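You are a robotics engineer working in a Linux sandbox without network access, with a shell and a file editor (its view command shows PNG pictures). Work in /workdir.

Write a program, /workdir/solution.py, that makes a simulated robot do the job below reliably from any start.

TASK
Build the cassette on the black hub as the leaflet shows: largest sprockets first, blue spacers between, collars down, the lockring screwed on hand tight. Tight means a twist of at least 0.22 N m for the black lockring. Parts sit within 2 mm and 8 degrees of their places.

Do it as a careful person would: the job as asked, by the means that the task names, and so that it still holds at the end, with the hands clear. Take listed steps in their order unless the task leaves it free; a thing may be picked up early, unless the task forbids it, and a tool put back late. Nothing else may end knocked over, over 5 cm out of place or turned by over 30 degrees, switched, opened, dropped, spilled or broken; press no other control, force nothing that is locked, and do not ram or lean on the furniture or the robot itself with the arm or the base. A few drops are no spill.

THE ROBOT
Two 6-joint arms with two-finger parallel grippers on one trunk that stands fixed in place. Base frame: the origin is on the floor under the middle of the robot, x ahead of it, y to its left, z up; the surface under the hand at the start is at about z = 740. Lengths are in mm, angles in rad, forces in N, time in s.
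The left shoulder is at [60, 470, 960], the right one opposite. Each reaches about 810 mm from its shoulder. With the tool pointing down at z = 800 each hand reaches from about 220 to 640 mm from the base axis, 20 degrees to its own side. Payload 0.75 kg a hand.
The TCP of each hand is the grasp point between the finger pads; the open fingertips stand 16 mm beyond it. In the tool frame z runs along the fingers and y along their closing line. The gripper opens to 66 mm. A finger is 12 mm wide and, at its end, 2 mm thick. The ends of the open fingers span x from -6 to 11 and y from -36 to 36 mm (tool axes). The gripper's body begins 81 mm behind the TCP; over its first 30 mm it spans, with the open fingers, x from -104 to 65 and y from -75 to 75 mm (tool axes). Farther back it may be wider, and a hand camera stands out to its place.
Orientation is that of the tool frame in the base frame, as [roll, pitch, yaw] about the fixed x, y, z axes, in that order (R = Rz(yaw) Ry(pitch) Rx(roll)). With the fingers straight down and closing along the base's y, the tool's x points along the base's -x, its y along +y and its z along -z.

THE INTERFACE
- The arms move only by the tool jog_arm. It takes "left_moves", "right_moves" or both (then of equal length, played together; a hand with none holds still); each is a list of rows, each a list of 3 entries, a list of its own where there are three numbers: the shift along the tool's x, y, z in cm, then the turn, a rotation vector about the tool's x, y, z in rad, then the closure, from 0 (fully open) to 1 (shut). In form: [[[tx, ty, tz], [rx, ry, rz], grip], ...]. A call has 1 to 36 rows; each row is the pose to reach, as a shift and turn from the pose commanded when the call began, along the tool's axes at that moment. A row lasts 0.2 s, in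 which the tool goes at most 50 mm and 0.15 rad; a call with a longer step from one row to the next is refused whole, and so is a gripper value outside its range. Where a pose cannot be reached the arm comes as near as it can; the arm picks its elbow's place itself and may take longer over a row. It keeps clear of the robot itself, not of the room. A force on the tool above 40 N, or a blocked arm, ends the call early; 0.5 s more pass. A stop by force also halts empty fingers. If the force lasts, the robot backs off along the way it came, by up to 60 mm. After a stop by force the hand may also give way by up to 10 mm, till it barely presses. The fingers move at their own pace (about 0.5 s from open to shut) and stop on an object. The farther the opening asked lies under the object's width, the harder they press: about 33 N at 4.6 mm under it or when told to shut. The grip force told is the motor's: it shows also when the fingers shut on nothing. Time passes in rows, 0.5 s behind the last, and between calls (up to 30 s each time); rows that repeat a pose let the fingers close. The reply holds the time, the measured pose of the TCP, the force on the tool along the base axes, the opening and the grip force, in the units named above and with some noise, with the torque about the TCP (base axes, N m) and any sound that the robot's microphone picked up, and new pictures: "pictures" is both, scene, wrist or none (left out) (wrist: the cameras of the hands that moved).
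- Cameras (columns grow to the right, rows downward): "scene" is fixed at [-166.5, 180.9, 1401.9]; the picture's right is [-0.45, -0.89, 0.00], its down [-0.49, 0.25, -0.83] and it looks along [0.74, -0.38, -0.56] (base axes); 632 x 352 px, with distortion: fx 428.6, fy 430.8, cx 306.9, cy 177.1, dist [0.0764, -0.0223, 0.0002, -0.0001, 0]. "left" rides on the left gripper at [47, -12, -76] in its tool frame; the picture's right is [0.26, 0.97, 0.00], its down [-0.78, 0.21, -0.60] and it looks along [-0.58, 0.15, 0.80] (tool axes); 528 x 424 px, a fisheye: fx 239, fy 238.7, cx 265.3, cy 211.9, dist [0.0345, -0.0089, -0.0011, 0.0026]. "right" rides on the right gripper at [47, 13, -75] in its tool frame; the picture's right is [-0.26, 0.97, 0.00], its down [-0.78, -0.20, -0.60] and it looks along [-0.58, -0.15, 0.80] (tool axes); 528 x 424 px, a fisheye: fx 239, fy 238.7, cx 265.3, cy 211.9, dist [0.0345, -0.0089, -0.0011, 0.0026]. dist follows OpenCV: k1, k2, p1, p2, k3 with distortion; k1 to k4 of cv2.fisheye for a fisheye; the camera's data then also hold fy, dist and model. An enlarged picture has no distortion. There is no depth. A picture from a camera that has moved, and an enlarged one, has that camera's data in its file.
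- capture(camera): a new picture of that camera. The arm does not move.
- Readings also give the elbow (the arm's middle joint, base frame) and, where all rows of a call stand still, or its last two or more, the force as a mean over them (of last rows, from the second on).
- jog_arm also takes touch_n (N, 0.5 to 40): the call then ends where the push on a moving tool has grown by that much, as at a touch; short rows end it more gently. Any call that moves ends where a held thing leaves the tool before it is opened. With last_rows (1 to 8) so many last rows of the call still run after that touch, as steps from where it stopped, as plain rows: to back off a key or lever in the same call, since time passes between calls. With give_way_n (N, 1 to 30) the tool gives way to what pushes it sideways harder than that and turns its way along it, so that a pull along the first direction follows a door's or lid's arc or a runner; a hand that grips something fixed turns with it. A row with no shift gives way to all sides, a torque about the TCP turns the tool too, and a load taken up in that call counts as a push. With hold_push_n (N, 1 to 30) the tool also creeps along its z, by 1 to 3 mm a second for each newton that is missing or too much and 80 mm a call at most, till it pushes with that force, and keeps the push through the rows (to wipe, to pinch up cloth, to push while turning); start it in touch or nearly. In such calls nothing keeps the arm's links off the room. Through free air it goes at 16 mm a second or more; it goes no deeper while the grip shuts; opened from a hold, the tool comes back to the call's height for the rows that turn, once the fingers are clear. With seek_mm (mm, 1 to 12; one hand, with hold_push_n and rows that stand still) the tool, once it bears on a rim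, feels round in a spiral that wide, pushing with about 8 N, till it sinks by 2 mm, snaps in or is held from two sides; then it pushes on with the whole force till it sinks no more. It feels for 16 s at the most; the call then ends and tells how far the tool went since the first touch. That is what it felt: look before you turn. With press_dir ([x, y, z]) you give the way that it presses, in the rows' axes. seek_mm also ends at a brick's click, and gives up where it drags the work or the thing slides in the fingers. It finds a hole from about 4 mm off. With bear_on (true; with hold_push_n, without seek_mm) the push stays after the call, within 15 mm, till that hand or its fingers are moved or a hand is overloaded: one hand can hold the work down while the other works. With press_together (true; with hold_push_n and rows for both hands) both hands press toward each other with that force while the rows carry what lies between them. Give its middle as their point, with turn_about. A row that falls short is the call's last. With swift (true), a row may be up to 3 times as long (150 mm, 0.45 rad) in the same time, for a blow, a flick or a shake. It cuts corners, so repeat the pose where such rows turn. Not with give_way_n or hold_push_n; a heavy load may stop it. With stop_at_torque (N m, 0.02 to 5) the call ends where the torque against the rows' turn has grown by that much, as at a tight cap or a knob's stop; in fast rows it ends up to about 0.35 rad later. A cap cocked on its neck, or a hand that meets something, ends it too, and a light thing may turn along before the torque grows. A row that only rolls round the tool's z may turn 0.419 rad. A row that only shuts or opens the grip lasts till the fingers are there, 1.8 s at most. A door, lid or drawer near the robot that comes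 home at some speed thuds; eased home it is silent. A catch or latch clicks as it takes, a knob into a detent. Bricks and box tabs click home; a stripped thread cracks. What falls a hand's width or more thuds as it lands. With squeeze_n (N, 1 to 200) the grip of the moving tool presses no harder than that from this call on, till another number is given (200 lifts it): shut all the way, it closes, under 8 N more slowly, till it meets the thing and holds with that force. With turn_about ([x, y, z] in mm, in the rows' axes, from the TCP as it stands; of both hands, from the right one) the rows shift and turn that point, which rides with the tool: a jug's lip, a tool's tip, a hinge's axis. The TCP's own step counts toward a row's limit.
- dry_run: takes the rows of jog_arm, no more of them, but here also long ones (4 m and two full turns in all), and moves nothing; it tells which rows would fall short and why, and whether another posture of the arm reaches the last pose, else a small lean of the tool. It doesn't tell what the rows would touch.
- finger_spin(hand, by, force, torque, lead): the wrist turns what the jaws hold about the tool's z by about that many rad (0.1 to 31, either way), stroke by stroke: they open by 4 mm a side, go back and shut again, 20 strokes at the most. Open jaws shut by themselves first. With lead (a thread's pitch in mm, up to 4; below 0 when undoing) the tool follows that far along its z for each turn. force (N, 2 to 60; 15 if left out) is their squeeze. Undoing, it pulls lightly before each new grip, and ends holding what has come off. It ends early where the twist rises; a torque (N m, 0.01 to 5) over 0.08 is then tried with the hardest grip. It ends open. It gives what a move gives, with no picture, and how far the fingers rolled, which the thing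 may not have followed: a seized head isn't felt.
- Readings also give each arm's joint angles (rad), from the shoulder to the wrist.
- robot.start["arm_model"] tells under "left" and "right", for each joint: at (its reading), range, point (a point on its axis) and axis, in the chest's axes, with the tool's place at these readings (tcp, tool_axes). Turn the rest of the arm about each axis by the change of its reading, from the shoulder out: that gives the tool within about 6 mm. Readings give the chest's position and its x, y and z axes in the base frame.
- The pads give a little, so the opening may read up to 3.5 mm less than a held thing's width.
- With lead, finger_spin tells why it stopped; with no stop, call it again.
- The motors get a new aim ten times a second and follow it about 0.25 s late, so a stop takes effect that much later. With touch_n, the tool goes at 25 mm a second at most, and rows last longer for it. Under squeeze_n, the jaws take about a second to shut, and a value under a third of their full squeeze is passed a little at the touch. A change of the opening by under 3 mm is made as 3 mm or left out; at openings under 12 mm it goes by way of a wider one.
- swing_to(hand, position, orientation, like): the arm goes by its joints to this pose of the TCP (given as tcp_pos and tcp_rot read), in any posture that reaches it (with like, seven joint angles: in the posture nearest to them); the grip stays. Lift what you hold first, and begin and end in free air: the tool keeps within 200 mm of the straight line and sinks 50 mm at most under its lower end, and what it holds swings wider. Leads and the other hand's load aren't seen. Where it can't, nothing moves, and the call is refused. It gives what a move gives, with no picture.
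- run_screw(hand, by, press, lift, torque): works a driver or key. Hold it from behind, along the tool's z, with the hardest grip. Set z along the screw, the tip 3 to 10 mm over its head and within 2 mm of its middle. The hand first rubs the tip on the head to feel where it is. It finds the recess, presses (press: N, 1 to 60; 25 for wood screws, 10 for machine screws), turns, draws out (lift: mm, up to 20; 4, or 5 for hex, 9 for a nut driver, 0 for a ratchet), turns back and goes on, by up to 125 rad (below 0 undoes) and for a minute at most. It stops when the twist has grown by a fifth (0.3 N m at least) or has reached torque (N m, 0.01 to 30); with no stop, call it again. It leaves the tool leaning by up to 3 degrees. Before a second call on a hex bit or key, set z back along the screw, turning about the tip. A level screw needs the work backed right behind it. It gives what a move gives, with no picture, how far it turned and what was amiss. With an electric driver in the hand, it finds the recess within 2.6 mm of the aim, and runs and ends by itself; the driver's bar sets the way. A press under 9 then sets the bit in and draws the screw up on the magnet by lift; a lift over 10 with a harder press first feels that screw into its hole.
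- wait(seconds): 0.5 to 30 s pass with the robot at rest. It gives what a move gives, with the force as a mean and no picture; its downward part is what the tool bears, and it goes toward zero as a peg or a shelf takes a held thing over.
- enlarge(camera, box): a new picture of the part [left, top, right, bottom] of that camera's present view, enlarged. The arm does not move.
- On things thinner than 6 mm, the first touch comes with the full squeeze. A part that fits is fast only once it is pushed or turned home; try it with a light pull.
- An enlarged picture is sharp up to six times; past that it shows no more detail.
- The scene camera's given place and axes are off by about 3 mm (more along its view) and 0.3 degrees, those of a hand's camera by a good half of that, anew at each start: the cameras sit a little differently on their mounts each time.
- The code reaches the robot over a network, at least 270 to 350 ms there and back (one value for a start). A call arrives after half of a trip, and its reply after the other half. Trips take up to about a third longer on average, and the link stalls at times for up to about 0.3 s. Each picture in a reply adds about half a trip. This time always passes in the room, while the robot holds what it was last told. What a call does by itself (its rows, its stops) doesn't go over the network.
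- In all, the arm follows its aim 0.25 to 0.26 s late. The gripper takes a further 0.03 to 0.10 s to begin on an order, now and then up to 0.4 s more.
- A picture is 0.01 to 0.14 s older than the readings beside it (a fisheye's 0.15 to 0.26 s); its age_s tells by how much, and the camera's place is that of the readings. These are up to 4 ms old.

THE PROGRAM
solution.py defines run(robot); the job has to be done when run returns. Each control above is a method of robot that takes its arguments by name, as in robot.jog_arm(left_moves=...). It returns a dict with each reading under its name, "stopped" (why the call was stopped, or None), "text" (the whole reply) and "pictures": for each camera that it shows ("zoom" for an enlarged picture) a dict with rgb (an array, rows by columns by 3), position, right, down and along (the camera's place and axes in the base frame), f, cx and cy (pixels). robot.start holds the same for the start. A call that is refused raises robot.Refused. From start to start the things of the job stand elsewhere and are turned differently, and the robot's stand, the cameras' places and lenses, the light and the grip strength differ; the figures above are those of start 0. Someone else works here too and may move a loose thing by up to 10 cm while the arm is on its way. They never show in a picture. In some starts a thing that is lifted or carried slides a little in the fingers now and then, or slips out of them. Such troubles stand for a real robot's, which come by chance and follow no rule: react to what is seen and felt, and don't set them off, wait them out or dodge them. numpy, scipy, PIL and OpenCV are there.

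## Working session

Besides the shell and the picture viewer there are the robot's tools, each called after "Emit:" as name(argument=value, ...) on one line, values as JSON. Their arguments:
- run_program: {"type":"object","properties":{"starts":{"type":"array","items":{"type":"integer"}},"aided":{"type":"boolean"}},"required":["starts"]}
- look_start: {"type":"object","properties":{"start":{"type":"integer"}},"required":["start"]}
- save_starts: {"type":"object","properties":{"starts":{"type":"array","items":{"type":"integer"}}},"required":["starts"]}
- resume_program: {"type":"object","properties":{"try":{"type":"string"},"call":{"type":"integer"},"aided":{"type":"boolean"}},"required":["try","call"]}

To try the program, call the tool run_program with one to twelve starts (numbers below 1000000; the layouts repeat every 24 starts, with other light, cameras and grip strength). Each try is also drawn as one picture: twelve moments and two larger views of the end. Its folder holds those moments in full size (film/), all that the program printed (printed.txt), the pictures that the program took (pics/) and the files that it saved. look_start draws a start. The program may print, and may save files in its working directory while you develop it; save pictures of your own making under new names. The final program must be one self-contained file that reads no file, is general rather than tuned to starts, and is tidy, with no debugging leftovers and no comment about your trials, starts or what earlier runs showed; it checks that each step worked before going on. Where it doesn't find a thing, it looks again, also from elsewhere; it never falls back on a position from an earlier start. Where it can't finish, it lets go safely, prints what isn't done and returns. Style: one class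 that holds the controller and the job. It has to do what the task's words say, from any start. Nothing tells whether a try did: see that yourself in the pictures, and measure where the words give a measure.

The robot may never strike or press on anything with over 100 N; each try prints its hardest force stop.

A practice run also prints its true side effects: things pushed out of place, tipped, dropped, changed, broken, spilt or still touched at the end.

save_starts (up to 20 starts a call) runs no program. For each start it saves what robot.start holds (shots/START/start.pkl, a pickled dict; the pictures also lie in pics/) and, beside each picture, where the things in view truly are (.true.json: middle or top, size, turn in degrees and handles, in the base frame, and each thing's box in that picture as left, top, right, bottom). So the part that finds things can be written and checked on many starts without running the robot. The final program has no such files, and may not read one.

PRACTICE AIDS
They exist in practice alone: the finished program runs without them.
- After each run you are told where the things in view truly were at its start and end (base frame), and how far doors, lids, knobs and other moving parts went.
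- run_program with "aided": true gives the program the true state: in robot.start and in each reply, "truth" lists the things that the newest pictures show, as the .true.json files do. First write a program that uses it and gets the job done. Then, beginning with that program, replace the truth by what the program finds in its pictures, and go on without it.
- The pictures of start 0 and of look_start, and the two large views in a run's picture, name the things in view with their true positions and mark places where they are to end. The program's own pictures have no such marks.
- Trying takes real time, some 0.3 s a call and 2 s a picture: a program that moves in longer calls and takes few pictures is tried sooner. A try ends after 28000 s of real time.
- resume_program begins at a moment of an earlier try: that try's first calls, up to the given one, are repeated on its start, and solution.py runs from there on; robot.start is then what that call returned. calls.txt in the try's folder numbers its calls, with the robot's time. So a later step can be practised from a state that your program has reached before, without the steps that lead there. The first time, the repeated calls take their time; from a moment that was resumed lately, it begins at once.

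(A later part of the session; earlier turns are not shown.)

```bash
cd /workdir && cat src/a_head.py src/b_geom.py src/c_cam.py src/m_job.py
```

```text
"""Builds the cassette on the black hub.

The hand cameras first survey the bench, which also calibrates both arms.  Each part is then found, gripped,
measured in the fingers, lined up with the splines of the freehub by sight, slid on and checked.  The lockring
is screwed on last.  Lengths are in mm and angles in rad; poses are 4 x 4 matrices.
"""
from contextlib import suppress
from functools import lru_cache
from itertools import islice, product
from types import SimpleNamespace as Record

import cv2
import numpy as np
from scipy.ndimage import map_coordinates
from scipy.spatial.distance import cdist
from scipy.spatial.transform import Rotation

DEG = np.pi / 180
UP = np.array([0.0, 0.0, 1.0])
TABLE_Z = 740.0


# ---------------------------------------------------------------- poses and least squares

def pose(R=None, p=(0, 0, 0)):
    T = np.eye(4)
    if R is not None:
        T[:3, :3] = R
    T[:3, 3] = p
    return T


def shift(x, y, z):
    return pose(p=(x, y, z))


def turn(vector):
    return pose(cv2.Rodrigues(np.array(vector, float))[0])


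def turn_z(angle):
    c, s = np.cos(angle), np.sin(angle)
    return np.array([[c, -s, 0, 0], [s, c, 0, 0], [0, 0, 1, 0], [0, 0, 0, 1]])


def turn_y(angle):
    c, s = np.cos(angle), np.sin(angle)
    return np.array([[c, 0, s, 0], [0, 1, 0, 0], [-s, 0, c, 0], [0, 0, 0, 1]])


POINT_DOWN = turn_y(np.pi)
TURN_OVER = turn((np.pi, 0, 0))


def inverse(T):
    return pose(T[:3, :3].T, -T[:3, :3].T @ T[:3, 3])


def carry(T, points):
    return np.asarray(points, float) @ T[:3, :3].T + T[:3, 3]


def rotvec(T):
    return Rotation.from_matrix(T[:3, :3]).as_rotvec()


def nudged(T, x):
    """T shifted by x[:3] and turned by x[3:6] in its own axes."""
    return T @ pose(turn(x[3:6])[:3, :3], x[:3])


def blend(A, B, share):
    return pose(A[:3, :3] @ turn(share * rotvec(inverse(A) @ B))[:3, :3], A[:3, 3] + share * (B[:3, 3] - A[:3, 3]))


def unit(v):
    v = np.asarray(v, float)
    return v / np.maximum(np.linalg.norm(v, axis=-1, keepdims=True), 1e-9)


def level(angle):
    return np.stack([np.cos(angle), np.sin(angle), np.zeros_like(angle)], -1)


def wrap(angle, period=2 * np.pi):
    return (angle + period / 2) % period - period / 2


def second(pair):
    return pair[1]


def solve(residual, x, spread, scale, rounds=3):
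    """Robust Gauss-Newton fit.  x has a prior of zero with the given spread; residuals over scale count less."""
    x = np.array(x, float)
    free = np.flatnonzero(spread)
    steps = np.eye(len(x))[free] * spread
    for _ in range(rounds):
        r = residual(x)
        J = np.array([residual(x + 1e-3 * step) - r for step in steps]).T * 1e3
        dx = np.zeros(len(free))
        for _ in range(3):
            weight = 1 / (scale ** 2 + (r + J @ dx) ** 2)
            H = J.T @ (J * weight[:, None]) + np.eye(len(free))
            dx = -np.linalg.solve(H, J.T @ (weight * r) + x[free] / spread[free])
        x += dx @ steps
    return x


# ---------------------------------------------------------------- arms

SIDE = {"left": -1, "right": 1}
OTHER = {"left": "right", "right": "left"}
UPPER_ARM = np.array([59.5, 0.0, 300.0])
FOREARM = 300.0
HAND = 199.7
JOINT_RANGE = np.array([[-3.05, 3.05], [-1.81, 1.22], [0.2, 3.1], [-3.05, 3.05], [-1.83, 2.19], [-3.05, 3.05]])
# Errors of an arm: joint zeros (6), bending under weight (2), base pose (6) and camera mount (6).
ERROR_MEAN = np.r_[np.zeros(6), 0.02 * DEG, 0.12 * DEG, np.zeros(12)]
ERROR_SPREAD = np.r_[np.array([1, 1, 1, 2.5, 2.5, 2.5, 0.03, 0.08]) * DEG, [5] * 3, [0.3 * DEG] * 3,
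                     [1.5] * 3, [0.2 * DEG] * 3]


def shoulder(hand):
    return np.array([60.0, -470.0 * SIDE[hand], 960.0])


def outward(hand, point):
    """The heading from the shoulder to point."""
    return np.arctan2(*(point - shoulder(hand))[1::-1])


def links(hand, q):
    """The poses of the elbow, the wrist and the tool."""
    s = SIDE[hand]
    elbow = pose(p=shoulder(hand)) @ turn_z(s * q[0]) @ turn_y(q[1]) @ pose(p=UPPER_ARM)
    wrist = elbow @ turn_y(q[2]) @ shift(0, 0, FOREARM)
    return elbow, wrist, wrist @ turn_z(s * q[3]) @ turn_y(q[4]) @ turn_z(s * q[5]) @ shift(0, 0, HAND)


def forward(hand, q):
    return links(hand, q)[2]


def joints_for(hand, T):
    """The joint angles, elbow up and wrist bent down, that put the tool at T; None if it is too far."""
    s = SIDE[hand]
    w = T[:3, 3] - HAND * T[:3, 2] - shoulder(hand)
    upper, offset = np.linalg.norm(UPPER_ARM), np.arctan2(UPPER_ARM[0], UPPER_ARM[2])
    cosine = (w @ w - upper ** 2 - FOREARM ** 2) / (2 * upper * FOREARM)
    if abs(cosine) > 1:
        return None
    bend, heading = np.arccos(cosine), np.arctan2(w[1], w[0])
    lean = np.arctan2(np.hypot(w[0], w[1]), w[2]) - np.arctan2(FOREARM * np.sin(bend), upper + FOREARM * cosine)
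    M = (turn_z(heading) @ turn_y(lean + bend)).T @ pose(T[:3, :3])
    return np.array([s * heading, lean - offset, bend + offset, s * np.arctan2(M[1, 2], M[0, 2]),
                     np.arccos(np.clip(M[2, 2], -1, 1)), s * np.arctan2(M[2, 1], -M[2, 0])])


def in_rows(hand, a, b, pieces=1):
    """Joints along the line from a to b, so close together that each is one row's step."""
    line = np.linspace(a, b, pieces + 1)
    steps = [inverse(forward(hand, p)) @ forward(hand, q) for p, q in zip(line, line[1:])]
    if all(np.linalg.norm(step[:3, 3]) < 42 and np.linalg.norm(rotvec(step)) < 0.135 for step in steps):
        return list(line[1:])
    return in_rows(hand, a, b, pieces + 1)


def joint_margin(q):
    """How far the arm is from a joint's end, from full stretch and from a straight wrist."""
    if q is None:
        return -1.0
    to_ends = np.minimum(q - JOINT_RANGE[:, 0], JOINT_RANGE[:, 1] - q) * (1, 6, 1, 1, 1, 1)
    return min(to_ends.min(), q[4] - 0.1)


def weight_torques(hand, q, load=0.0):
    """The torque of the arm's weight and of a load (kg) at the shoulder and the elbow (N m)."""
    elbow, wrist, tool = links(hand, q)
    out = level(SIDE[hand] * q[0]) / 1000
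    e, w, h, t = (np.vstack([elbow[:3, 3], wrist[:3, 3], carry(tool, [(0, 0, -110), (0, 0, 40)])]) - shoulder(hand)) @ out
    return 9.81 * np.array([0.4 * e + 0.35 * (e + w) + 0.9 * h + load * t, 0.35 * (w - e) + 0.9 * (h - e) + load * (t - e)])


def joint_errors(hand, q, errors):
    return errors[:6] + np.r_[0, errors[6:8] * weight_torques(hand, q), 0, 0, 0]


def base_error(hand, errors):
    return nudged(pose(p=shoulder(hand)), errors[8:14]) @ pose(p=-shoulder(hand))


def true_tool(hand, q, errors):
    return base_error(hand, errors) @ forward(hand, q + joint_errors(hand, q, errors))


def true_joints(hand, T, errors):
    """The readings at which the tool is truly at T."""
    q = joints_for(hand, inverse(base_error(hand, errors)) @ T)
    return None if q is None else q - joint_errors(hand, q, errors)


def true_camera(view, errors):
    return true_tool(view.hand, view.q, errors) @ nudged(view.mount, errors[14:20])


def read_joints(hand, reply):
    """The joint readings, refined by the finer reading of the tool's pose."""
    q = np.delete(reply[hand + "_joint angles"], 2)
    goal = pose(Rotation.from_euler("xyz", reply[hand + "_tcp_rot"]).as_matrix(), reply[hand + "_tcp_pos"])

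    def residual(x):
        off = inverse(goal) @ forward(hand, q + x)
        return np.r_[off[:3, 3] / 0.15, rotvec(off) / 0.0007] / 10

    return q + solve(residual, np.zeros(6), np.full(6, 0.001), 0.1, rounds=1)


# ---------------------------------------------------------------- pictures

def picture_pose(picture):
    axes = np.array([picture["right"], picture["down"], picture["along"]], float).T
    return pose(Rotation.from_matrix(axes).as_matrix(), picture["position"])


def make_view(picture, hand, q, balance=None):
    """A hand camera's picture with its lens data, and its colours in units of the bench's grey."""
    rgb = cv2.GaussianBlur(np.asarray(picture["rgb"], np.float32), (0, 0), 0.7 if "dist" in picture else 1.0)
    if balance is None:
        top = rgb.max(2)
        plain = (rgb.sum(2) > 150) & (top - rgb.min(2) < 0.3 * top) & (top < 245)
        balance = np.median(rgb[plain], 0) if plain.sum() > 500 else np.full(3, 128, np.float32)
    T = picture_pose(picture)
    return Record(hand=hand, q=q, mount=inverse(forward(hand, q)) @ T, T=T, rgb=rgb / balance, balance=balance,
                  focal=np.array([picture["f"], picture.get("fy", picture["f"])]),
                  centre=np.array([picture["cx"], picture["cy"]]), fisheye=picture.get("dist"))


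def fisheye_radius(angle, k):
    a2 = angle ** 2
    return angle * (1 + a2 * (k[0] + a2 * (k[1] + a2 * (k[2] + a2 * k[3]))))


def project(view, points, T=None):
    T = view.T if T is None else T
    c = (np.asarray(points, float) - T[:3, 3]) @ T[:3, :3]
    if view.fisheye is None:
        scale = 1 / np.maximum(c[..., 2], 1e-3)
    else:
        r = np.maximum(np.hypot(c[..., 0], c[..., 1]), 1e-9)
        scale = fisheye_radius(np.minimum(np.arctan2(r, c[..., 2]), 1.5), view.fisheye) / r
    return c[..., :2] * scale[..., None] * view.focal + view.centre


def sample(image, pixels, fill=0.0):
    where = [pixels[..., 1], pixels[..., 0]]
    if image.ndim == 2:
        return map_coordinates(image, where, order=1, cval=fill)
    return np.stack([map_coordinates(image[..., c], where, order=1, cval=fill) for c in range(image.shape[2])], -1)


def plane_image(view, T, half, step):
    """The picture as it would be painted on the x-y plane of T, for +-half mm about its origin."""
    ticks = np.arange(-round(half / step), round(half / step) + 1) * step
    x, y = np.meshgrid(ticks, ticks)
    pixels = project(view, carry(T, np.stack([x, y, np.zeros_like(x)], -1))).astype(np.float32)
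    return cv2.remap(view.rgb, pixels[..., 0], pixels[..., 1], cv2.INTER_LINEAR)


def tint(rgb, colour):
    """About 1 where the colour is seen and about 0 on anything grey, whatever the brightness."""
    r, g, b = np.moveaxis(rgb, -1, 0)
    total = r + g + b + 0.12
    if colour == "wood":
        return np.minimum(r - b, 4 * (g - b)) / total / 0.25
    if colour == "blue":
        return (b - r) / total / 0.2
    return (r - 2 * g + b) / total / 0.5


def edge_normals(view, points, tangents):
    """Pixels of edge points, and the unit normals there: to the right of the tangent, seen from the camera."""
    pixels = project(view, points)
    along = unit(project(view, points + 0.2 * tangents) - pixels)
    return pixels, np.stack([-along[:, 1], along[:, 0]], -1)


def peaks(strength, offsets, allowed, reach):
    """The best allowed peak in each row, near ones preferred: its offset and its strength."""
    inner = strength[:, 1:-1]
    is_peak = (inner >= strength[:, :-2]) & (inner >= strength[:, 2:]) & allowed[:, 1:-1]
    k = 1 + np.argmax(np.where(is_peak, inner * (1 - 0.4 * (offsets[1:-1] / reach) ** 2), 0), 1)
    rows = np.arange(len(k))
    before, at, after = strength[rows, k - 1], strength[rows, k], strength[rows, k + 1]
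    fine = 0.5 * (before - after) / np.minimum(before - 2 * at + after, -1e-6)
    return offsets[k] + (offsets[1] - offsets[0]) * np.clip(fine, -1, 1), at * is_peak[rows, k - 1]


def colour_edges(view, points, tangents, colour, reach):
    """Where a coloured thing ends against the bright bench, within reach pixels of these outline points."""
    pixels, normals = edge_normals(view, points, tangents)
    offsets = np.arange(-reach - 4, reach + 4.01, 0.5)
    rgb = sample(view.rgb, pixels[:, None] + normals[:, None] * offsets[:, None])
    cue = tint(rgb, colour)
    allowed = (cue[:, 2:-14] > 0.45) & (np.abs(cue[:, 14:-2]) < 0.4) & (rgb[:, 16:].mean(-1) > 0.3)
    offset, strength = peaks(cue[:, 6:-10] - cue[:, 10:-6], offsets[8:-8], allowed, reach)
    return Record(pixels=pixels + normals * offset[:, None], normals=normals, seen=strength > 0.25)


def edge_misses(view, points, edges, T=None):
    return ((project(view, points, T) - edges.pixels) * edges.normals).sum(1)[edges.seen]


# ---------------------------------------------------------------- the robot and the job

# How far each joint hangs from its aim at rest, and how far it trails while it moves.
SAG = np.array([0.0, 0.175, 0.11, 0.0, 0.0, 0.0]) * DEG
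FRICTION = np.array([0.13, 0.145, 0.09, 0.2, 0.25, 0.2]) * DEG
# Within its friction a joint creeps toward its aim, with these time constants (s).
CREEP = np.array([4.0, 35.0, 6.0, 4.0, 4.0, 4.0])
SHOULDER = np.array([0, 0.1, 0, 0, 0, 0]) * DEG
GOOD_FIT = 0.25  # the share of an outline that a picture has to confirm
STROKE = 55  # degrees that the hand turns to either side when it screws
TIGHT = 0.42  # N m at the wrist at which screwing stops
TIGHT_ENOUGH = 0.29  # N m at the wrist, whose own friction is part of it, for a grip that slips sooner
POOR_GRASP = 0.004  # the score under which a part may be drawn to a better place
BEAR_DOWN = 8.0  # how much lower the soft arm aims to press on a part that it draws
MEETING_POINT = np.array([340.0, -20.0, 930.0])  # where a part changes hands


class CassetteJob:
    """Holds the robot, what is known about the bench and the arms, and the steps of the job.

    A step that goes wrong raises InterruptedError and is tried again; RuntimeError ends the job."""

    def __init__(self, robot):
        self.robot = robot
        self.reply = robot.start
        self.errors = {hand: ERROR_MEAN.copy() for hand in SIDE}
        self.places = {}
        self.parts = cassette_parts()
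        self.hub = None
        self.random = np.random.default_rng(0)
        self.arms = {}
        for hand in SIDE:
            q = read_joints(hand, robot.start)
            mount = inverse(forward(hand, q)) @ picture_pose(robot.start["pictures"][hand])
            self.arms[hand] = Record(q=q, aim=q, offset=np.zeros(6), closure=0.0, mount=mount, lens=None,
                                     load=None, held=None, holding=None)

    # ------------------------------------------------------------ moving

    def note(self, reply):
        self.reply = reply
        for hand, arm in self.arms.items():
            arm.q = read_joints(hand, reply)
        return reply

    def tool(self, hand):
        return true_tool(hand, self.arms[hand].q, self.errors[hand])

    def joints(self, hand, T):
        q = true_joints(hand, T, self.errors[hand])
        if joint_margin(q) < 0.03:
            raise InterruptedError(f"a pose is out of the {hand} arm's reach")
        return q

    def opening(self, hand):
        return self.reply[hand + "_opening"]

    def lag_scale(self, hand, q, extra=1.0):
        """Friction and sag at the shoulder and the elbow grow with the weight that they bear."""
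        load = self.arms[hand].load
        torques = weight_torques(hand, q, extra * load.mass if load else 0.0)
        return np.r_[1.0, np.maximum(torques, 1.0), 1.0, 1.0, 1.0]

    def resting_aim(self, hand, q):
        return q - SAG * self.lag_scale(hand, q, 1.6) - self.arms[hand].offset

    def leading_aim(self, hand, q, speed):
< truncated lines 381-432 >
...st, np.abs(q - start).max() / 0.14)) + 1
        shares = np.cumsum(np.r_[0.3, 0.7, np.ones(count - 1), 0.6, 0.25, 0.08])
        self.follow(hand, [start + (q - start) * share / shares[-1] for share in shares])

    def glide(self, hand, goal, step, rest=True):
        """Takes the tool straight to goal, by so many mm a row."""
        start = self.tool(hand)
        off = inverse(start) @ goal
        count = int(max(np.linalg.norm(off[:3, 3]), 200 * np.linalg.norm(rotvec(off))) / step) + 1
        self.follow(hand, [self.joints(hand, blend(start, goal, (k + 1) / count)) for k in range(count)], rest)

    def creep(self, hand, goal):
        """One step of feedback on the joint readings toward the joints goal; it learns where the joints hang."""
        arm = self.arms[hand]
        before, band = arm.q, FRICTION * self.lag_scale(hand, goal)
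        miss = goal - before
        limit = band * np.where(np.abs(miss) > 0.2 * DEG, 0.95, 0.7)
        lead = np.clip(miss * (CREEP - 1) / 3, -limit, limit)
        self.play(hand, [self.resting_aim(hand, goal) + lead])
        arm.offset += np.r_[1, 0, 1, 1, 1, 1] * 0.15 * np.clip((arm.q - before) * CREEP - miss - lead, -band, band)

    def settle(self, hand, goal, point, sideways, heights, lift=0.0, tries=12):
        """Creeps till this point of the tool is within sideways mm of where the pose goal puts it, and within
        heights above that.  With lift, the shoulder alone keeps the tool so many mm higher."""
        q, aim = self.joints(hand, goal), carry(goal, point)
        rise = carry(true_tool(hand, q - SHOULDER, self.errors[hand]), point) - aim
        for k in range(tries):
            miss = carry(self.tool(hand), point) - aim
            across = np.linalg.norm(miss - rise * miss[2] / rise[2])
            if across < sideways + 0.025 * k and heights[0] < miss[2] < heights[1]:
                break
            self.creep(hand, q - SHOULDER * lift / rise[2])
        say('    settled', k, across, miss[2])  # dev

    def rest(self, hand):
        self.play(hand, [self.resting_aim(hand, self.arms[hand].q)] * 2)

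    def grip(self, hand, width, squeeze=200, down_to=None):
        """Opens or shuts the fingers while the arm rests where it is, or bears down to a pose; returns the opening."""
        arm = self.arms[hand]
        arm.closure = float(np.clip(1 - width / OPEN_WIDTH, 0, 1))
        aim = (self.resting_aim(hand, arm.q) if down_to is None else
               self.leading_aim(hand, self.joints(hand, down_to), 10 * SHOULDER))
        self.play(hand, [aim] * 3, squeeze_n=squeeze)
        return self.opening(hand)

    def spread(self, hand):
        """Opens the fingers in small steps till they press on a bore; returns the opening."""
        for width in range(12, 37, 3):
            if self.grip(hand, width) < width - 4:
                break
        return self.opening(hand)

    # ------------------------------------------------------------ keeping clear of things

    def body(self, hand, q):
        """Balls that cover the arm at the joints q, with its load."""
        arm = self.arms[hand]
        balls = arm_balls(hand, q, self.errors[hand], self.opening(hand))
        if not arm.load:
            return balls
        return np.vstack([balls, part_balls(arm.load, true_tool(hand, q, self.errors[hand]) @ arm.held)])

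    def things(self, but=None, hub=True):
        """What stands on the bench: the slabs, the parts, and the hub with what is on it.  Where the part to be
        left out is hard to get at, the margins around them shrink by its slack."""
        balls = [[[*carry(self.hub, (0, 0, -z)), r] for z, r in ((10, 20), (40, 28), (75, 26), (120, 35)) if hub or z > 99]]
        balls += [part_balls(part, part.pose) for part in self.parts if part is not but
                  and (part.state in ("home", "found") or part.state == "fitted" and hub)]
        balls, boxes, slack = np.vstack(balls), bench_boxes(self.places, self.parts), but.slack if but else 0
        balls[:, 3] -= slack
        boxes[len(KEEP_OUT):, 5:] -= slack
        return Record(balls=balls, boxes=boxes, front=leaflet_front(self.places, self.parts) + slack)

    def obstacles(self, hand):
        return beside(self.things(), self.body(OTHER[hand], self.arms[OTHER[hand]].q))

    def route(self, hand, goal):
        """The stops of a short, low and near way to the joints goal that keeps clear of things."""
        others, start = self.obstacles(hand), self.arms[hand].q
        ends = [clearance(self.body(hand, q), others) - 3 for q in (start, goal)]

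        def shortfall(stops, limit):
            path = [a + (b - a) * share for a, b in zip(stops, stops[1:])
                    for share in np.linspace(0, 1, 4 + int(np.abs(b - a).max() / 0.05))]
            lack = 0.0
            for q in self.random.permutation(path):
                wanted = min(20, ends[0] + 50 * np.abs(q - start).max(), ends[1] + 50 * np.abs(q - goal).max())
                lack = max(lack, wanted - clearance(self.body(hand, q), others))
                if lack > limit:
                    break
            return lack

        def clear_of(q, up, back):
            return np.clip(q + np.r_[0, -(up + back) / 550, back / 350, 0, 0, 0], *(JOINT_RANGE + (0.1, -0.1)).T)

        def effort(stops):
            held = self.arms[hand].held[:3, 3] if self.arms[hand].load else np.zeros(3)
            far, _, high = np.max([carry(forward(hand, a + (b - a) * share), held) for a, b in zip(stops, stops[1:])
                                   for share in np.linspace(0, 1, 5)], 0)
            return far / 50 + high / 100 + (0.3 + np.abs(np.diff(stops, axis=0) * (3, 3, 2, 1, 1, 1)).max(1)).sum()

        middle, park = (start + goal) / 2, self.park_joints(hand)
        vias = [[clear_of(q, up, back) for q in via] for up in (20, 50, 90, 130, 170, 230) for back in (0, 80, 180)
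                for via in ([goal], [start], [middle], [start, goal], [start, middle, goal])]
        vias += [[], [park], [clear_of(start, 80, 0), park, clear_of(goal, 80, 0)]]
        ways = sorted(([start] + via + [goal] for via in vias), key=effort)
        best, least = ways[0], np.inf
        for stops in ways:
            lack = shortfall(stops, least)
            if lack < least:
                best, least = stops, lack
            if lack <= 0:
                break
        if least > 0: say('  route lacks', hand, least, len(best), np.array(ends))  # dev
        return best[1:]

    def travel(self, hand, goal):
        self.arms[hand].offset = np.zeros(6)
        if np.abs(goal - self.arms[hand].q).max() > 0.03:
            for q in self.route(hand, goal):
                self.swing(hand, q)

    @staticmethod
    def park_joints(hand):
        return joints_for(hand, shift(300, -420 * SIDE[hand], 1080) @ POINT_DOWN)

    def park(self, hand):
        self.travel(hand, self.park_joints(hand))

    def ease(self, hand, T, others, opening):
        """Up to 1, how comfortably the arm holds the tool at T; below 0 if it cannot."""
        q = true_joints(hand, T, self.errors[hand])
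        if joint_margin(q) < 0.15:
            return -1.0
        room = clearance(np.delete(arm_balls(hand, q, self.errors[hand], opening), FINGER_TIPS, 0), others)
        margin = min(joint_margin(q), JOINT_RANGE[1, 1] - q[1])
        return min(margin / 0.7, np.interp(room, (-23, -8, 0, 15), (-1, 0, 0.03, 1))) * (1 - 0.05 * np.abs(q[3::2]).sum())

    # ------------------------------------------------------------ looking

    def look(self, hand):
        arm = self.arms[hand]
        arm.lens = make_view(self.robot.capture(camera=hand)["pictures"][hand], hand, arm.q)
        return self.placed(arm.lens)

    def placed(self, view):
        view.T = true_camera(view, self.errors[view.hand])
        mask_fingers(view, [corners for hand in SIDE for corners in finger_corners(self.tool(hand), self.opening(hand))])
        return view

    def zoom(self, hand, point, radius):
        """An enlarged picture of the ball of this radius about point."""
        arm = self.arms[hand]
        T = self.tool(hand) @ nudged(arm.mount, self.errors[hand][14:20])
        sight = unit(point - T[:3, 3])
        across = unit(np.cross(sight, T[:3, 1]))
        ring = level(np.arange(8) * np.pi / 4)[:, :2] @ [across, np.cross(sight, across)]
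        pixels = project(arm.lens, point + radius * ring, T)
        size = np.array(arm.lens.rgb.shape[1::-1])
        box = np.r_[np.clip(pixels.min(0), 0, size - 40), np.clip(pixels.max(0), 40, size)]
        picture = self.robot.enlarge(camera=hand, box=[int(round(v)) for v in box])["pictures"]["zoom"]
        return self.placed(make_view(picture, hand, arm.q, arm.lens.balance))

    def camera_joints(self, hand, point, sight, distance, above, step):
        """All joints that put the camera so far from point, looking along sight, with point above the picture's middle."""
        sight = unit(sight)
        across = unit(np.cross(sight, (0.3, 0.2, 0.1)))
        eye = pose(np.c_[across, np.cross(sight, across), sight], point - distance * sight)
        to_tool = turn((-above, 0, 0)) @ inverse(self.arms[hand].mount)
        options = [true_joints(hand, eye @ turn_z(angle * DEG) @ to_tool, self.errors[hand]) for angle in range(0, 360, step)]
        return [q for q in options if joint_margin(q) > 0.12 and abs(q[3]) < 2]

    def viewpoint(self, hand, point, sights, distance):
        """Joints at which the camera looks at point along one of these sights, the earlier ones preferred."""
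        others, now, options = self.obstacles(hand), self.arms[hand].q, []
        for k, sight in enumerate(sights):
            for q in self.camera_joints(hand, point, sight, distance, 22 * DEG, 15):
                room = clearance(self.body(hand, q), others)
                if joint_margin(q) > 0.2 and room > 15:
                    options.append((q, min(joint_margin(q), 0.55) + min(room, 35) / 100 - 0.3 * k / len(sights)
                                    - 0.06 * np.abs(q - now).max()))
        return max(options, key=second, default=(None, 0))[0]

    def aim_camera(self, hand, point, sights, distance):
        q = self.viewpoint(hand, point, sights, distance)
        if q is None:
            raise InterruptedError(f"the {hand} camera has no room to look")
        self.travel(hand, q)

    @staticmethod
    def slant_sights(hand, point, lean, first=0):
        out = outward(hand, point)
        return [lean * level(out + (first + a) * DEG) - UP for a in (0, 30, -30, 60, -60, 100, -100)]

    # ------------------------------------------------------------ finding the things on the bench

    def overview(self, names):
        """Looks over the bench, from one place after another, till one picture shows these slabs."""
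        for x, y, z in ((350, -140, 1080), (400, -60, 1120), (330, -220, 1100), (300, -100, 1150)):
            self.swing("right", self.joints("right", shift(x, y, z) @ POINT_DOWN))
            view = self.look("right")
            places = find_slabs([view])
            if all(name in places for name in names):
                return view, places
        raise InterruptedError("the boards and the hub's foot are not all to be seen")

    def survey(self):
        """Finds the board, the holder and the hub's foot, and calibrates each arm on them."""
        self.swing("left", self.park_joints("left"))
        view, self.places = self.overview(SLABS)
        views = [view]
        adjust_bench(views, self.places, self.errors, (12, 8, 5, 3))
        for hand, name in (("right", "board"), ("left", "holder")):
            point = np.r_[(self.places["foot"][:2] + self.places[name][:2]) / 2, TABLE_Z]
            out = level(outward(hand, point))
            side = np.cross(UP, out) * SIDE[hand]
            for lean, sideways, distance, roll in ((0.3, 0, 340, 0), (0.5, 0.5, 340, 1.3), (1.1, 0, 340, 0.2),
                                                   (0.5, -0.5, 340, -1.3), (0.15, 0, 300, -2.2)):
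                options = self.camera_joints(hand, point, lean * out + sideways * side - UP, distance, 18 * DEG, 6)
                if options:
                    self.swing(hand, min(options, key=lambda q: abs(q[5] - roll) + 0.4 * abs(q[3])))
                    views.append(self.look(hand))
                    align_view(views[-1], self.places)
                    counts = adjust_bench(views, self.places, self.errors, (8, 4, 2.5))
            self.swing(hand, self.park_joints(hand))
            say('survey', hand, [tuple(c.values()) for c in counts])  # dev
            own = [count for view, count in zip(views, counts) if view.hand == hand]
            if sum(count[name] >= 15 and count["foot"] >= 8 for count in own) < 3:
                raise InterruptedError(f"the pictures of the {name} do not agree")
        for name in ("board", "holder"):
            self.put_slab(name, self.places[name])

    def put_slab(self, name, place):
        self.places[name] = place
        for part in self.parts:
            if part.slab == name and part.state == "home":
                part.pose = slab_pose(place) @ part.home

    def find_slab(self, name):
        """Looks for a slab that is no longer where it was."""
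        for hand in SIDE:
            self.park(hand)
        view, places = self.overview([name])
        old = self.places[name]
        place = np.r_[places[name][:2], old[2] + wrap(places[name][2] - old[2], np.pi)]
        self.put_slab(name, fit_slab(view, name, place))
        say('slab', name, self.places[name] - old)  # dev

    def find_hub(self):
        """Measures the top of the freehub and the direction of its ribs."""
        self.hub = slab_pose(self.places["foot"]) @ shift(0, 0, HUB_HEIGHT)
        top = self.hub[:3, 3]
        rounds, ribs = hub_outlines()
        for first in (0, 40, -40):
            self.aim_camera("right", top, self.slant_sights("right", top, 0.75, first), 150)
            view = self.zoom("right", top - 10 * UP, 36)
            T = match(view, rounds, deeper(view, self.hub, np.arange(-9, 9.1, 1.5)), 10)
            T = match(view, ribs, [T @ turn_z(k * DEG) for k in range(-20, 20, 2)], 0.4)
            T, share = refine([view], np.vstack([rounds, ribs]), T, [2, 2, 2, 0, 0, 0.05])
            say('hub', T[:3, 3], (inverse(self.hub) @ T)[:3, 3], rotvec(inverse(self.hub) @ T) / DEG, share)  # dev
            if share > 0.45:
                self.hub = T
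                return
        raise InterruptedError("the freehub is not to be seen over its foot")

    def see_hub(self, view, covers):
        """The hub's pose as this view shows it behind these covers and the parts on it, and how well it fits."""
        view.covers = covers + [part_cover(part, part.pose) for part in self.parts if part.state == "fitted"][-3:]
        outline = np.vstack(hub_outlines())
        T = match(view, outline, deeper(view, self.hub, np.arange(-6, 6.1, 2)), 9)
        return refine([view], outline, T, [2, 2, 2, 0.001, 0.001, 0.001])
```

```bash
cd /workdir && sed -n 55,130p src/m_job.py
```

```text
        return q

    def opening(self, hand):
        return self.reply[hand + "_opening"]

    def lag_scale(self, hand, q, extra=1.0):
        """Friction and sag at the shoulder and the elbow grow with the weight that they bear."""
        load = self.arms[hand].load
        torques = weight_torques(hand, q, extra * load.mass if load else 0.0)
        return np.r_[1.0, np.maximum(torques, 1.0), 1.0, 1.0, 1.0]

    def resting_aim(self, hand, q):
        return q - SAG * self.lag_scale(hand, q, 1.6) - self.arms[hand].offset

    def leading_aim(self, hand, q, speed):
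        """The aim at which the joints pass q at this speed."""
        band = FRICTION * self.lag_scale(hand, q)
        return self.resting_aim(hand, q) + np.clip(CREEP * speed, -band, band)

    def fix_aim(self, hand, aim):
        """Gives the arm an absolute aim, so that later relative rows start from a known one."""
        T, self.arms[hand].aim = forward(hand, aim), aim
        self.note(self.robot.swing_to(hand=hand, position=T[:3, 3].tolist(), like=np.insert(aim, 2, 0).tolist(),
                                      orientation=Rotation.from_matrix(T[:3, :3]).as_euler("xyz").tolist()))

    def play(self, hand, aims, **options):
        """Sends the arm through these joint aims, with more put between those too far apart for one row.  A stop
        is a trouble, except where the arm is called blocked by nothing while its joints are at their aim."""
        arm = self.arms[hand]
        fine = [aim for a, b in zip([arm.aim] + aims, aims) for aim in in_rows(hand, a, b)]
        for k in range(0, len(fine), 24):
            steps = [inverse(forward(hand, arm.aim)) @ forward(hand, aim) for aim in fine[k:k + 24]]
            rows = [[(step[:3, 3] / 10).tolist(), rotvec(step).tolist(), arm.closure] for step in steps]
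            reply = self.note(self.robot.jog_arm(**{hand + "_moves": rows}, **options))
            arm.aim = fine[k:k + 24][-1]
            trouble = reply["stopped"] or next((key for key in reply if "out of reach" in key), None)
            arrived = np.abs(arm.q - arm.aim).max() < 1.5 * DEG
            if trouble:
                self.fix_aim(hand, self.resting_aim(hand, arm.q))
            self.check_loads()
            if trouble and not ("was blocked;" in trouble and arrived):
                raise InterruptedError(trouble)

    def check_loads(self):
        for hand, arm in self.arms.items():
            part = arm.load
            if part and not arm.holding[0] < self.opening(hand) < arm.holding[1]:
                arm.load, part.state = None, "lost"
                part.pose = blend(part.pose, self.tool(hand) @ arm.held, 0.3)
                raise InterruptedError(f"the {part.name} left the fingers")
            if part:
                part.pose = self.tool(hand) @ arm.held

    def follow(self, hand, path, rest=True):
        """Makes the joints themselves run through path, a pose a row."""
        arm = self.arms[hand]
        speeds = np.diff([arm.q] + path, axis=0) / 0.2
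        aims = [self.leading_aim(hand, q, speed) for q, speed in zip([arm.q] + path, [speeds[0], *speeds])]
        self.play(hand, aims + ([aims[-1], self.resting_aim(hand, path[-1])] if rest else []))

    def swing(self, hand, q):
        """Goes to q along a straight line of the joints, starting and ending gently."""
        start = self.arms[hand].q
        poses = [forward(hand, start + (q - start) * share) for share in np.linspace(0, 1, 9)]
        steps = [inverse(a) @ b for a, b in zip(poses, poses[1:])]
        longest = max(max(np.linalg.norm(s[:3, 3]) / 36, np.linalg.norm(rotvec(s)) / 0.125) for s in steps)
        count = int(max(8 * longest, np.abs(q - start).max() / 0.14)) + 1
        shares = np.cumsum(np.r_[0.3, 0.7, np.ones(count - 1), 0.6, 0.25, 0.08])
        self.follow(hand, [start + (q - start) * share / shares[-1] for share in shares])

    def glide(self, hand, goal, step, rest=True):
        """Takes the tool straight to goal, by so many mm a row."""
        start = self.tool(hand)
        off = inverse(start) @ goal
        count = int(max(np.linalg.norm(off[:3, 3]), 200 * np.linalg.norm(rotvec(off))) / step) + 1
        self.follow(hand, [self.joints(hand, blend(start, goal, (k + 1) / count)) for k in range(count)], rest)
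```

```bash
cd /workdir && sed -n 1,330p src/n_job.py
```

```text
    # ------------------------------------------------------------ searching for a part

    def look_from(self, point, sights, distance):
        """The hand whose camera can look at point along one of its sights, and its joints; the other hand parks."""
        for hand in sorted(SIDE, key=lambda hand: np.linalg.norm(point - shoulder(hand))):
            self.park(OTHER[hand])
            q = self.viewpoint(hand, point, sights(hand), distance)
            if q is not None:
                return hand, q
        return None, None

    def sightings(self, part):
        """Views and poses that may show the part: on the hub and all over the bench, each place from three sides."""
        last, top = part.pose[:3, 3], self.hub[:3, 3]
        cells = [np.array([x, y, TABLE_Z + 5.0]) for x, y in product((-70, 0, 70), repeat=2)]
        stations = [(*last[:2], 0)] + list(product((300, 470, 640), range(-540, 301, 200), [0]))
        areas = [([top - 20 * UP], 190)] + [([station + cell for cell in cells], 270) for station in stations]
        visits = [(np.linalg.norm((np.mean(points, 0) - last)[:2]) + 70 * k, points, distance, lean, first)
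                  for points, distance in areas for k, (lean, first) in enumerate(((0.3, 0), (0.7, -70), (0.7, 70)))]
        for _, points, distance, lean, first in sorted(visits, key=lambda visit: visit[0]):
            middle = np.mean(points, 0)
            hand, q = self.look_from(middle, lambda hand: self.slant_sights(hand, middle, lean, first)
                                     + self.slant_sights(hand, middle, lean + 0.4), distance)
            for point in sorted(points, key=lambda point: np.linalg.norm(point - last)) if hand else []:
                self.park(OTHER[hand])
                self.travel(hand, q)
                view = self.zoom(hand, point + 15 * UP, part.radius + 50)
                for other in self.parts:
                    if other is not part and other.state in ("home", "found"):
                        mask_part(view, other)
                T, share = spot(view, part, point, 45)
                say('  spot', point, T[:3, 3], T[:3, 2], share)  # dev
                keep(view, 'spot', part, T if share > 0.2 else None)  # dev
                if share > GOOD_FIT - 0.04:
                    yield view, T

    def confirm(self, part, first_view, T):
        """The part's pose in a nearer picture from another side, or None if that does not show it."""
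        centre, normal = T[:3, 3], T[:3, 2]
        before = unit(centre - first_view.T[:3, 3])
        sights = [unit(lean * level(a * DEG) - UP) for lean in (0.3, 0.65, 1.1) for a in range(0, 360, 30)]
        sights = sorted((sight for sight in sights if sight @ before < 0.93 and abs(sight @ normal) > 0.45),
                        key=lambda sight: abs(abs(sight @ normal) - 0.85) + 0.5 * sight[2])
        hand, q = self.look_from(centre, lambda hand: sights, 180)
        if hand is None:
            return T
        self.travel(hand, q)
        view = self.zoom(hand, centre, part.radius + 16)
        plate = T @ shift(0, 0, front_plate(part, (view.T[:3, 3] - centre) @ normal)[1])
        T, share = max((close_in(view, part, guess) for guess in (plate, mirrored(first_view, plate))), key=second)
        say('  confirm', T[:3, 3], T[:3, 2], share)  # dev
        keep(view, 'confirm', part, T)  # dev
        return T if share > GOOD_FIT + 0.05 else None

    def search(self, part):
        """Finds a part that was dropped or moved."""
        for view, rough in self.sightings(part):
            T = self.confirm(part, view, rough)
            if T is None:
                continue
            part.state, part.pose = "found", T
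            on_hub = inverse(self.hub) @ T
            if (np.linalg.norm(on_hub[:2, 3]) < 4 and on_hub[2, 2] > 0.995
                    and on_hub[2, 3] - part.height / 2 < max(-3, part.bottom + 2)):
                self.count_as_fitted(part, 40 * DEG * round(np.arctan2(on_hub[1, 0], on_hub[0, 0]) / (40 * DEG)))
            return
        raise RuntimeError(f"the {part.name} is nowhere to be seen")

    # ------------------------------------------------------------ picking a part up

    def best_heading(self, part, T):
        """The turn about the hub, in steps of one spline, that suits the grasp T best, with its ease."""
        others, opening = self.things(part, hub=False), 10 if part.hand == "left" else 2 * part.radius
        turns = [(a, self.ease(part.hand, self.hub @ shift(0, 0, -5) @ turn_z(a) @ T, others, opening))
                 for a in np.arange(0, 360, 40 if part.teeth else 10) * DEG]
        above = shift(0, 0, self.hover_gap(part) + 12 + part.height / 2)
        return max(((a, ease) for a, ease in turns if ease > 0 and joint_margin(
            true_joints(part.hand, self.hub @ above @ turn_z(a) @ T, self.errors[part.hand])) > 0.08),
            key=second, default=(0.0, -1.0))

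    def best_grasp(self, part, where, hand, grasps, others, least=0.0):
        """The grasp that suits the hand best, both with the part at where and at the hub, and its score."""
        best, detour = None, 0.1 if hand == part.hand else 0.2
        for grasp in grasps:
            T, own = where @ grasp.T, grasp.own and hand == part.hand
            worth = grasp.worth * 0.3 ** sum(alike(T, U, 25) for U in part.tried)
            if worth * (1.2 if own else detour) <= least:
                continue
            here = self.ease(hand, T, others, grasp.spread)
            if worth * here * (1.2 if own else detour) <= least:
                continue
            tips = finger_points(T @ pose(p=2.2 * grasp.press * unit(grasp.back)), (grasp.width, grasp.spread))
            here = min(here, self.ease(hand, T @ pose(p=grasp.back), others, grasp.spread),
                       clearance(tips, others) / 2.5)
            score = worth * here * detour
            if own and worth * here * 1.2 > least:
                grasp.at_hub = grasp.at_hub or self.best_heading(part, grasp.T)[1]
                score = max(score, worth * (min(here, grasp.at_hub) + 0.2 * here * grasp.at_hub))
            if score > least:
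                best, least = grasp, score
                grasp.here = here  # dev
        return best, least

    def look_close(self, part, hand, grasp):
        """Measures the part from beside the place where the fingers start toward it.  False if it is not there."""
        opening = grasp.spread or 36
        self.grip(hand, opening)
        ready, others = part.pose @ grasp.T @ pose(p=grasp.back), self.obstacles(hand)
        poses = [ready, ready @ shift(15, 0, -15)]
        if grasp.kind == "face":
            poses = [ready @ shift(0, SIDE[hand] * y, -back) for y in (90, -110, 60, -80) for back in (0, 30)]
        eases = [min(0.4, *(self.ease(hand, U, others, opening) for U in (T, blend(T, ready, 0.5))),
                     *(clearance(finger_points(blend(T, ready, share), [opening]), others) / 25
                       for share in (0, 0.3, 0.6))) - 0.03 * k for k, T in enumerate(poses)]
        for k in np.argsort(eases)[::-1][:2]:
            if eases[k] < -0.2 and grasp.kind == "face":
                break
            self.travel(hand, self.joints(hand, poses[k]))
            view = self.zoom(hand, part.pose[:3, 3], part.radius + 12)
            guesses = [part.pose]
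            if part.state == "held":
                held = self.arms[OTHER[hand]].held
                guesses += [part.pose @ inverse(held) @ pivoted(held, a * DEG) for a in range(-45, 46, 10)]
            guesses = [T for guess in guesses for T in deeper(view, guess, (0, -5, 5, -10, 10))]
            tilt = 0.05 if part.state != "home" else 0.002 if part.slab == "board" else 0.01
            found, share = either_side(view, part, *find_part(view, part, guesses, 13, 20, [2, 2, 2, tilt, tilt]))
            say('  close', (inverse(part.pose) @ found)[:3, 3], rotvec(inverse(part.pose) @ found) / DEG, share)  # dev
            keep(view, 'close', part, found)  # dev
            if share > GOOD_FIT:
                if part.state == "home":
                    self.put_slab(part.slab, self.places[part.slab] + np.r_[(found - part.pose)[:2, 3], 0])
                if part.state == "held":
                    self.arms[OTHER[hand]].held = inverse(self.tool(OTHER[hand])) @ found
                part.pose = found
                return True
        return False

    def reach(self, hand, goal, grasp):
        """Moves the tool to goal along the grasp's way in."""
        tips = (0, 0, FINGER_END)
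        self.glide(hand, goal @ pose(p=grasp.back), 12)
        self.glide(hand, goal @ pose(p=(3 + grasp.press) * unit(grasp.back)), 4)
        if grasp.press:
            self.settle(hand, goal, tips, 0.7, (3, 7), 5)
        self.settle(hand, goal, tips, 0.7, (-2, 2) if grasp.kind == "face" else (-0.6, 0.6))

    def take(self, part, hand, planned, others):
        """Moves the open fingers onto the part, near the pose planned, and shuts them."""
        near = [grasp for grasp in part.grasps if alike(part.pose @ grasp.T, planned, 25)]
        arm, grasp = self.arms[hand], self.best_grasp(part, part.pose, hand, near, others)[0]
        if grasp is None:
            raise InterruptedError(f"there is no room to grip the {part.name} as planned")
        say('  take', hand, grasp.kind, grasp.own, grasp.press, grasp.worth, grasp.here, grasp.at_hub)  # dev
        goal = part.pose @ grasp.T
        part.tried.append(goal)
        if abs(self.opening(hand) - grasp.spread) > 3:
            self.grip(hand, grasp.spread)
        self.reach(hand, goal, grasp)
        opening = self.spread(hand) if grasp.kind == "bore" else self.grip(hand, 0, down_to=goal if grasp.press else None)
        say('  gripped', opening, self.reply[hand + '_gripper_force'], (inverse(goal) @ self.tool(hand))[:3, 3], self.reply[hand + '_ft_force'])  # dev
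        if not (5 if grasp.kind == "bore" else 0.6 * grasp.width - 0.8) < opening < grasp.width + 4:
            self.let_go(hand, grasp.spread, grasp.back)
            raise InterruptedError(f"the fingers missed the {part.name}")
        arm.load, arm.held = part, inverse(self.tool(hand)) @ part.pose
        arm.holding = {"rim": (opening - 3, np.inf), "bore": (0, opening + 3)}.get(grasp.kind, (0.25, np.inf))
        part.state, part.holder, part.grasp, part.tries, part.slack = "held", hand, grasp, 0, 0
        if grasp.own and hand == part.hand:
            part.tried = []

    def let_go(self, hand, opening, back):
        self.arms[hand].load = None
        self.grip(hand, opening)
        self.glide(hand, self.tool(hand) @ pose(p=back), 4)

    def best_hand(self, part, where, grasps, least=0.0):
        """The hand and the grasp that suit the part best where it rests, and their score."""
        best = None, None
        for hand in (part.hand, OTHER[part.hand]):
            grasp, least = self.best_grasp(part, where, hand, grasps, self.things(part), least)
            best = (hand, grasp) if grasp else best
        return *best, least

    def drag_steps(self, part, least):
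        """Free shifts of the part to where its grasp scores over least or, if that is little, toward an arm."""
        others, steps = self.things(part), []
        allowed = overlap(part, part.pose, others) + 6
        for way, length in product(level(np.arange(0, 360, 20) * DEG), (25, 50, 80)):
            path = [pose(p=share * length * way) @ part.pose for share in np.linspace(0, 1, 7)]
            if all(overlap(part, T, others) < allowed for T in path):
                score = min(self.best_hand(part, levelled(path[-1]), part.grasps[::5], least)[2], 5 * POOR_GRASP)
                before, after = (min(np.linalg.norm(T[:3, 3] - shoulder(hand)) for hand in SIDE) for T in path[::6])
                if score > least or least < POOR_GRASP / 4 and before - after > 10:
                    steps.append((length * way, score * (1 - length / 300) + 1e-6 * (before - after)))
        return [step for step, _ in sorted(steps, key=second, reverse=True)]

    def plan_drag(self, part, least):
        """The hand, the hook and the part's shift for the best of these shifts that an arm can make."""
        others = self.things(part)

        def score(hand, hook, step, floor=0.0):
            pull = pose(p=step + hook.play * unit(step))
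            return self.best_grasp(part, pull @ part.pose, hand, [hook], others, floor)[1]

        options = [(score(hand, hook, np.zeros(3)), hand, hook) for hand in SIDE for hook in hooks(part, hand)]
        options = sorted((option for option in options if option[0] > 0), key=lambda option: -option[0])[:150]
        for step in self.drag_steps(part, least):
            best, most = None, 0.0
            for at_start, hand, hook in options:
                if at_start > most and all(score(hand, hook, share * step, most) > most for share in (1, 0.33, 0.67)):
                    best = hand, hook, step
                    most = min(score(hand, hook, share * step) for share in (1, 0, 0.33, 0.67))
            if best:
                return best
        return None

    def drag(self, part, hand, hook, step):
        """Draws the part over the bench with the shut fingers."""
        say('  drag', hand, hook.play, hook.worth, (part.pose @ hook.T)[:3, 2], (part.pose @ hook.T)[:3, 0], step)  # dev
        self.park(OTHER[hand])
        planned = part.pose
        seen, part.state = self.look_close(part, hand, hook), "lost"
        if seen:
            goal = pose(p=(part.pose - planned)[:3, 3]) @ planned @ hook.T
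            self.grip(hand, 0)
            self.reach(hand, goal, hook)
            self.glide(hand, pose(p=-BEAR_DOWN * UP) @ goal, 2, rest=False)
            self.glide(hand, pose(p=step + hook.play * unit(step) - BEAR_DOWN * UP) @ goal, 3)
            say('  dragged', (self.tool(hand) - pose(p=step) @ goal)[:3, 3], self.reply[hand + '_ft_force'])  # dev
            part.pose = pose(p=step) @ part.pose
            self.lift(hand, 30)

    def fetch(self, part):
        """Picks the part up from where it rests."""
        part.tries += 1
        for looked_again in (False, True):
            hand, grasp, score = self.best_hand(part, part.pose, part.grasps)
            awkward = grasp is None or score < POOR_GRASP and grasp.kind != "bore" and part.tries % 3
            plan = awkward and part.state == "found" and self.plan_drag(part, 2 * score)
            if plan:
                self.drag(part, *plan)
                raise InterruptedError(f"the {part.name} lay where it could not be gripped")
            if grasp is None:
                part.state, part.slack = "lost", min(part.slack + 3, 9)
                raise InterruptedError(f"there is no room to grip the {part.name}")
            say('  grasp', hand, grasp.kind, grasp.own, grasp.press, grasp.worth, grasp.here, grasp.at_hub, score * 100)  # dev
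            planned = part.pose @ grasp.T
            part.tried.append(planned)
            self.park(OTHER[hand])
            seen = self.look_close(part, hand, grasp)
            part.tried.pop()
            if seen:
                break
            if looked_again or part.state == "found":
                part.state = "lost"
                raise InterruptedError(f"the {part.name} is not in its place")
            self.find_slab(part.slab)
        rise, others = 30 if part.state == "home" and part.slab == "board" else 55, self.things(part)
        if part.state == "found":
            part.state = "lost"  # a grasp that fails may move it
        self.take(part, hand, planned, others)
        self.lift(hand, rise)

    def lift(self, hand, rise):
        """Raises the tool, and draws it in as far as the arm's reach asks."""
        inward = -level(outward(hand, self.tool(hand)[:3, 3]))
        goals = [pose(p=rise * UP + step * inward) @ self.tool(hand) for step in (0, 10, 25)]
        self.glide(hand, max(goals, key=lambda T: min(0.1, joint_margin(true_joints(hand, T, self.errors[hand])))), 6)

    # ------------------------------------------------------------ changing hands

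    def can_slide(self, part):
        """Whether the part is held so that it can be slid on the hub."""
        tool = inverse(self.arms[part.holder].held)
        tips = carry(tool, [(x, 0, FINGER_END) for x in np.linspace(*FINGER_EDGES, 5)])
        bore_free = part.hand == "right" or np.linalg.norm(tips[:, :2], axis=1).min() > 19
        return part.holder == part.hand and part.grasp.own and bore_free and self.best_heading(part, tool)[1] > 0

    def beside_hand(self, part, hand, q):
        return beside(self.things(), arm_balls(hand, q, self.errors[hand], self.opening(hand)))

    def hand_over(self, part):
        """Passes the part to the other hand, in the air between the arms."""
        giver, taker = part.holder, OTHER[part.holder]
        arm, given, things = self.arms[giver], part.grasp, self.things()
        grasps = [grasp for grasp in part.grasps if grasp.own and taker == part.hand or grasp.kind == "face"]
        plan, score = None, 0.0
        for R in Rotation.random(500, self.random).as_matrix():
            T = pose(R, MEETING_POINT) @ inverse(arm.held)
            if self.ease(giver, T, things, self.opening(giver)) > 0.55:
                q = self.joints(giver, T)
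                grasp, score = self.best_grasp(part, T @ arm.held, taker, grasps, self.beside_hand(part, giver, q), score)
                plan, score = ((q, grasp), 1.1 * score) if grasp else (plan, score)
        if plan is None:
            raise InterruptedError(f"the {part.name} cannot change hands")
        q, grasp = plan
        say('  meeting', taker, grasp.kind, grasp.own, grasp.worth, grasp.here, grasp.at_hub, score, q / DEG)  # dev
        self.park(taker)
        self.travel(giver, q)
        self.rest(giver)
        planned = part.pose @ grasp.T
        if not self.look_close(part, taker, grasp):
            raise InterruptedError(f"the {part.name} is not to be seen in the fingers")
        self.take(part, taker, planned, self.beside_hand(part, giver, arm.q))
        self.let_go(giver, given.spread, given.back)
        self.park(giver)

    def put_down(self, part):
        """Lays the held part on a free place of the bench, as flat as the grasp allows."""
        hand, things, options = part.holder, self.things(), []
        tool = inverse(self.arms[hand].held)
        for R in Rotation.random(3000, self.random).as_matrix():
            height = part.radius * np.hypot(*R[2, :2]) + part.height / 2
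            T = pose(R, (self.random.uniform(270, 420), self.random.uniform(-350, 250), TABLE_Z + height + 1))
            if (self.ease(hand, T @ tool, things, self.opening(hand)) > 0.4
                    and clearance(part_balls(part, shift(0, 0, 25) @ T) + (0, 0, 0, 15), things) > 0):
                options.append((T @ tool, -height))
        if not options:
            raise RuntimeError(f"there is no room to put the {part.name} down")
        goal = max(options, key=second)[0]
        self.park(OTHER[hand])
        self.travel(hand, self.joints(hand, shift(0, 0, 25) @ goal))
        self.glide(hand, goal, 2)
        part.state = "lost"
        self.let_go(hand, part.grasp.spread, part.grasp.back)

    # ------------------------------------------------------------ sliding a part on

    @staticmethod
    def hover_gap(part):
```

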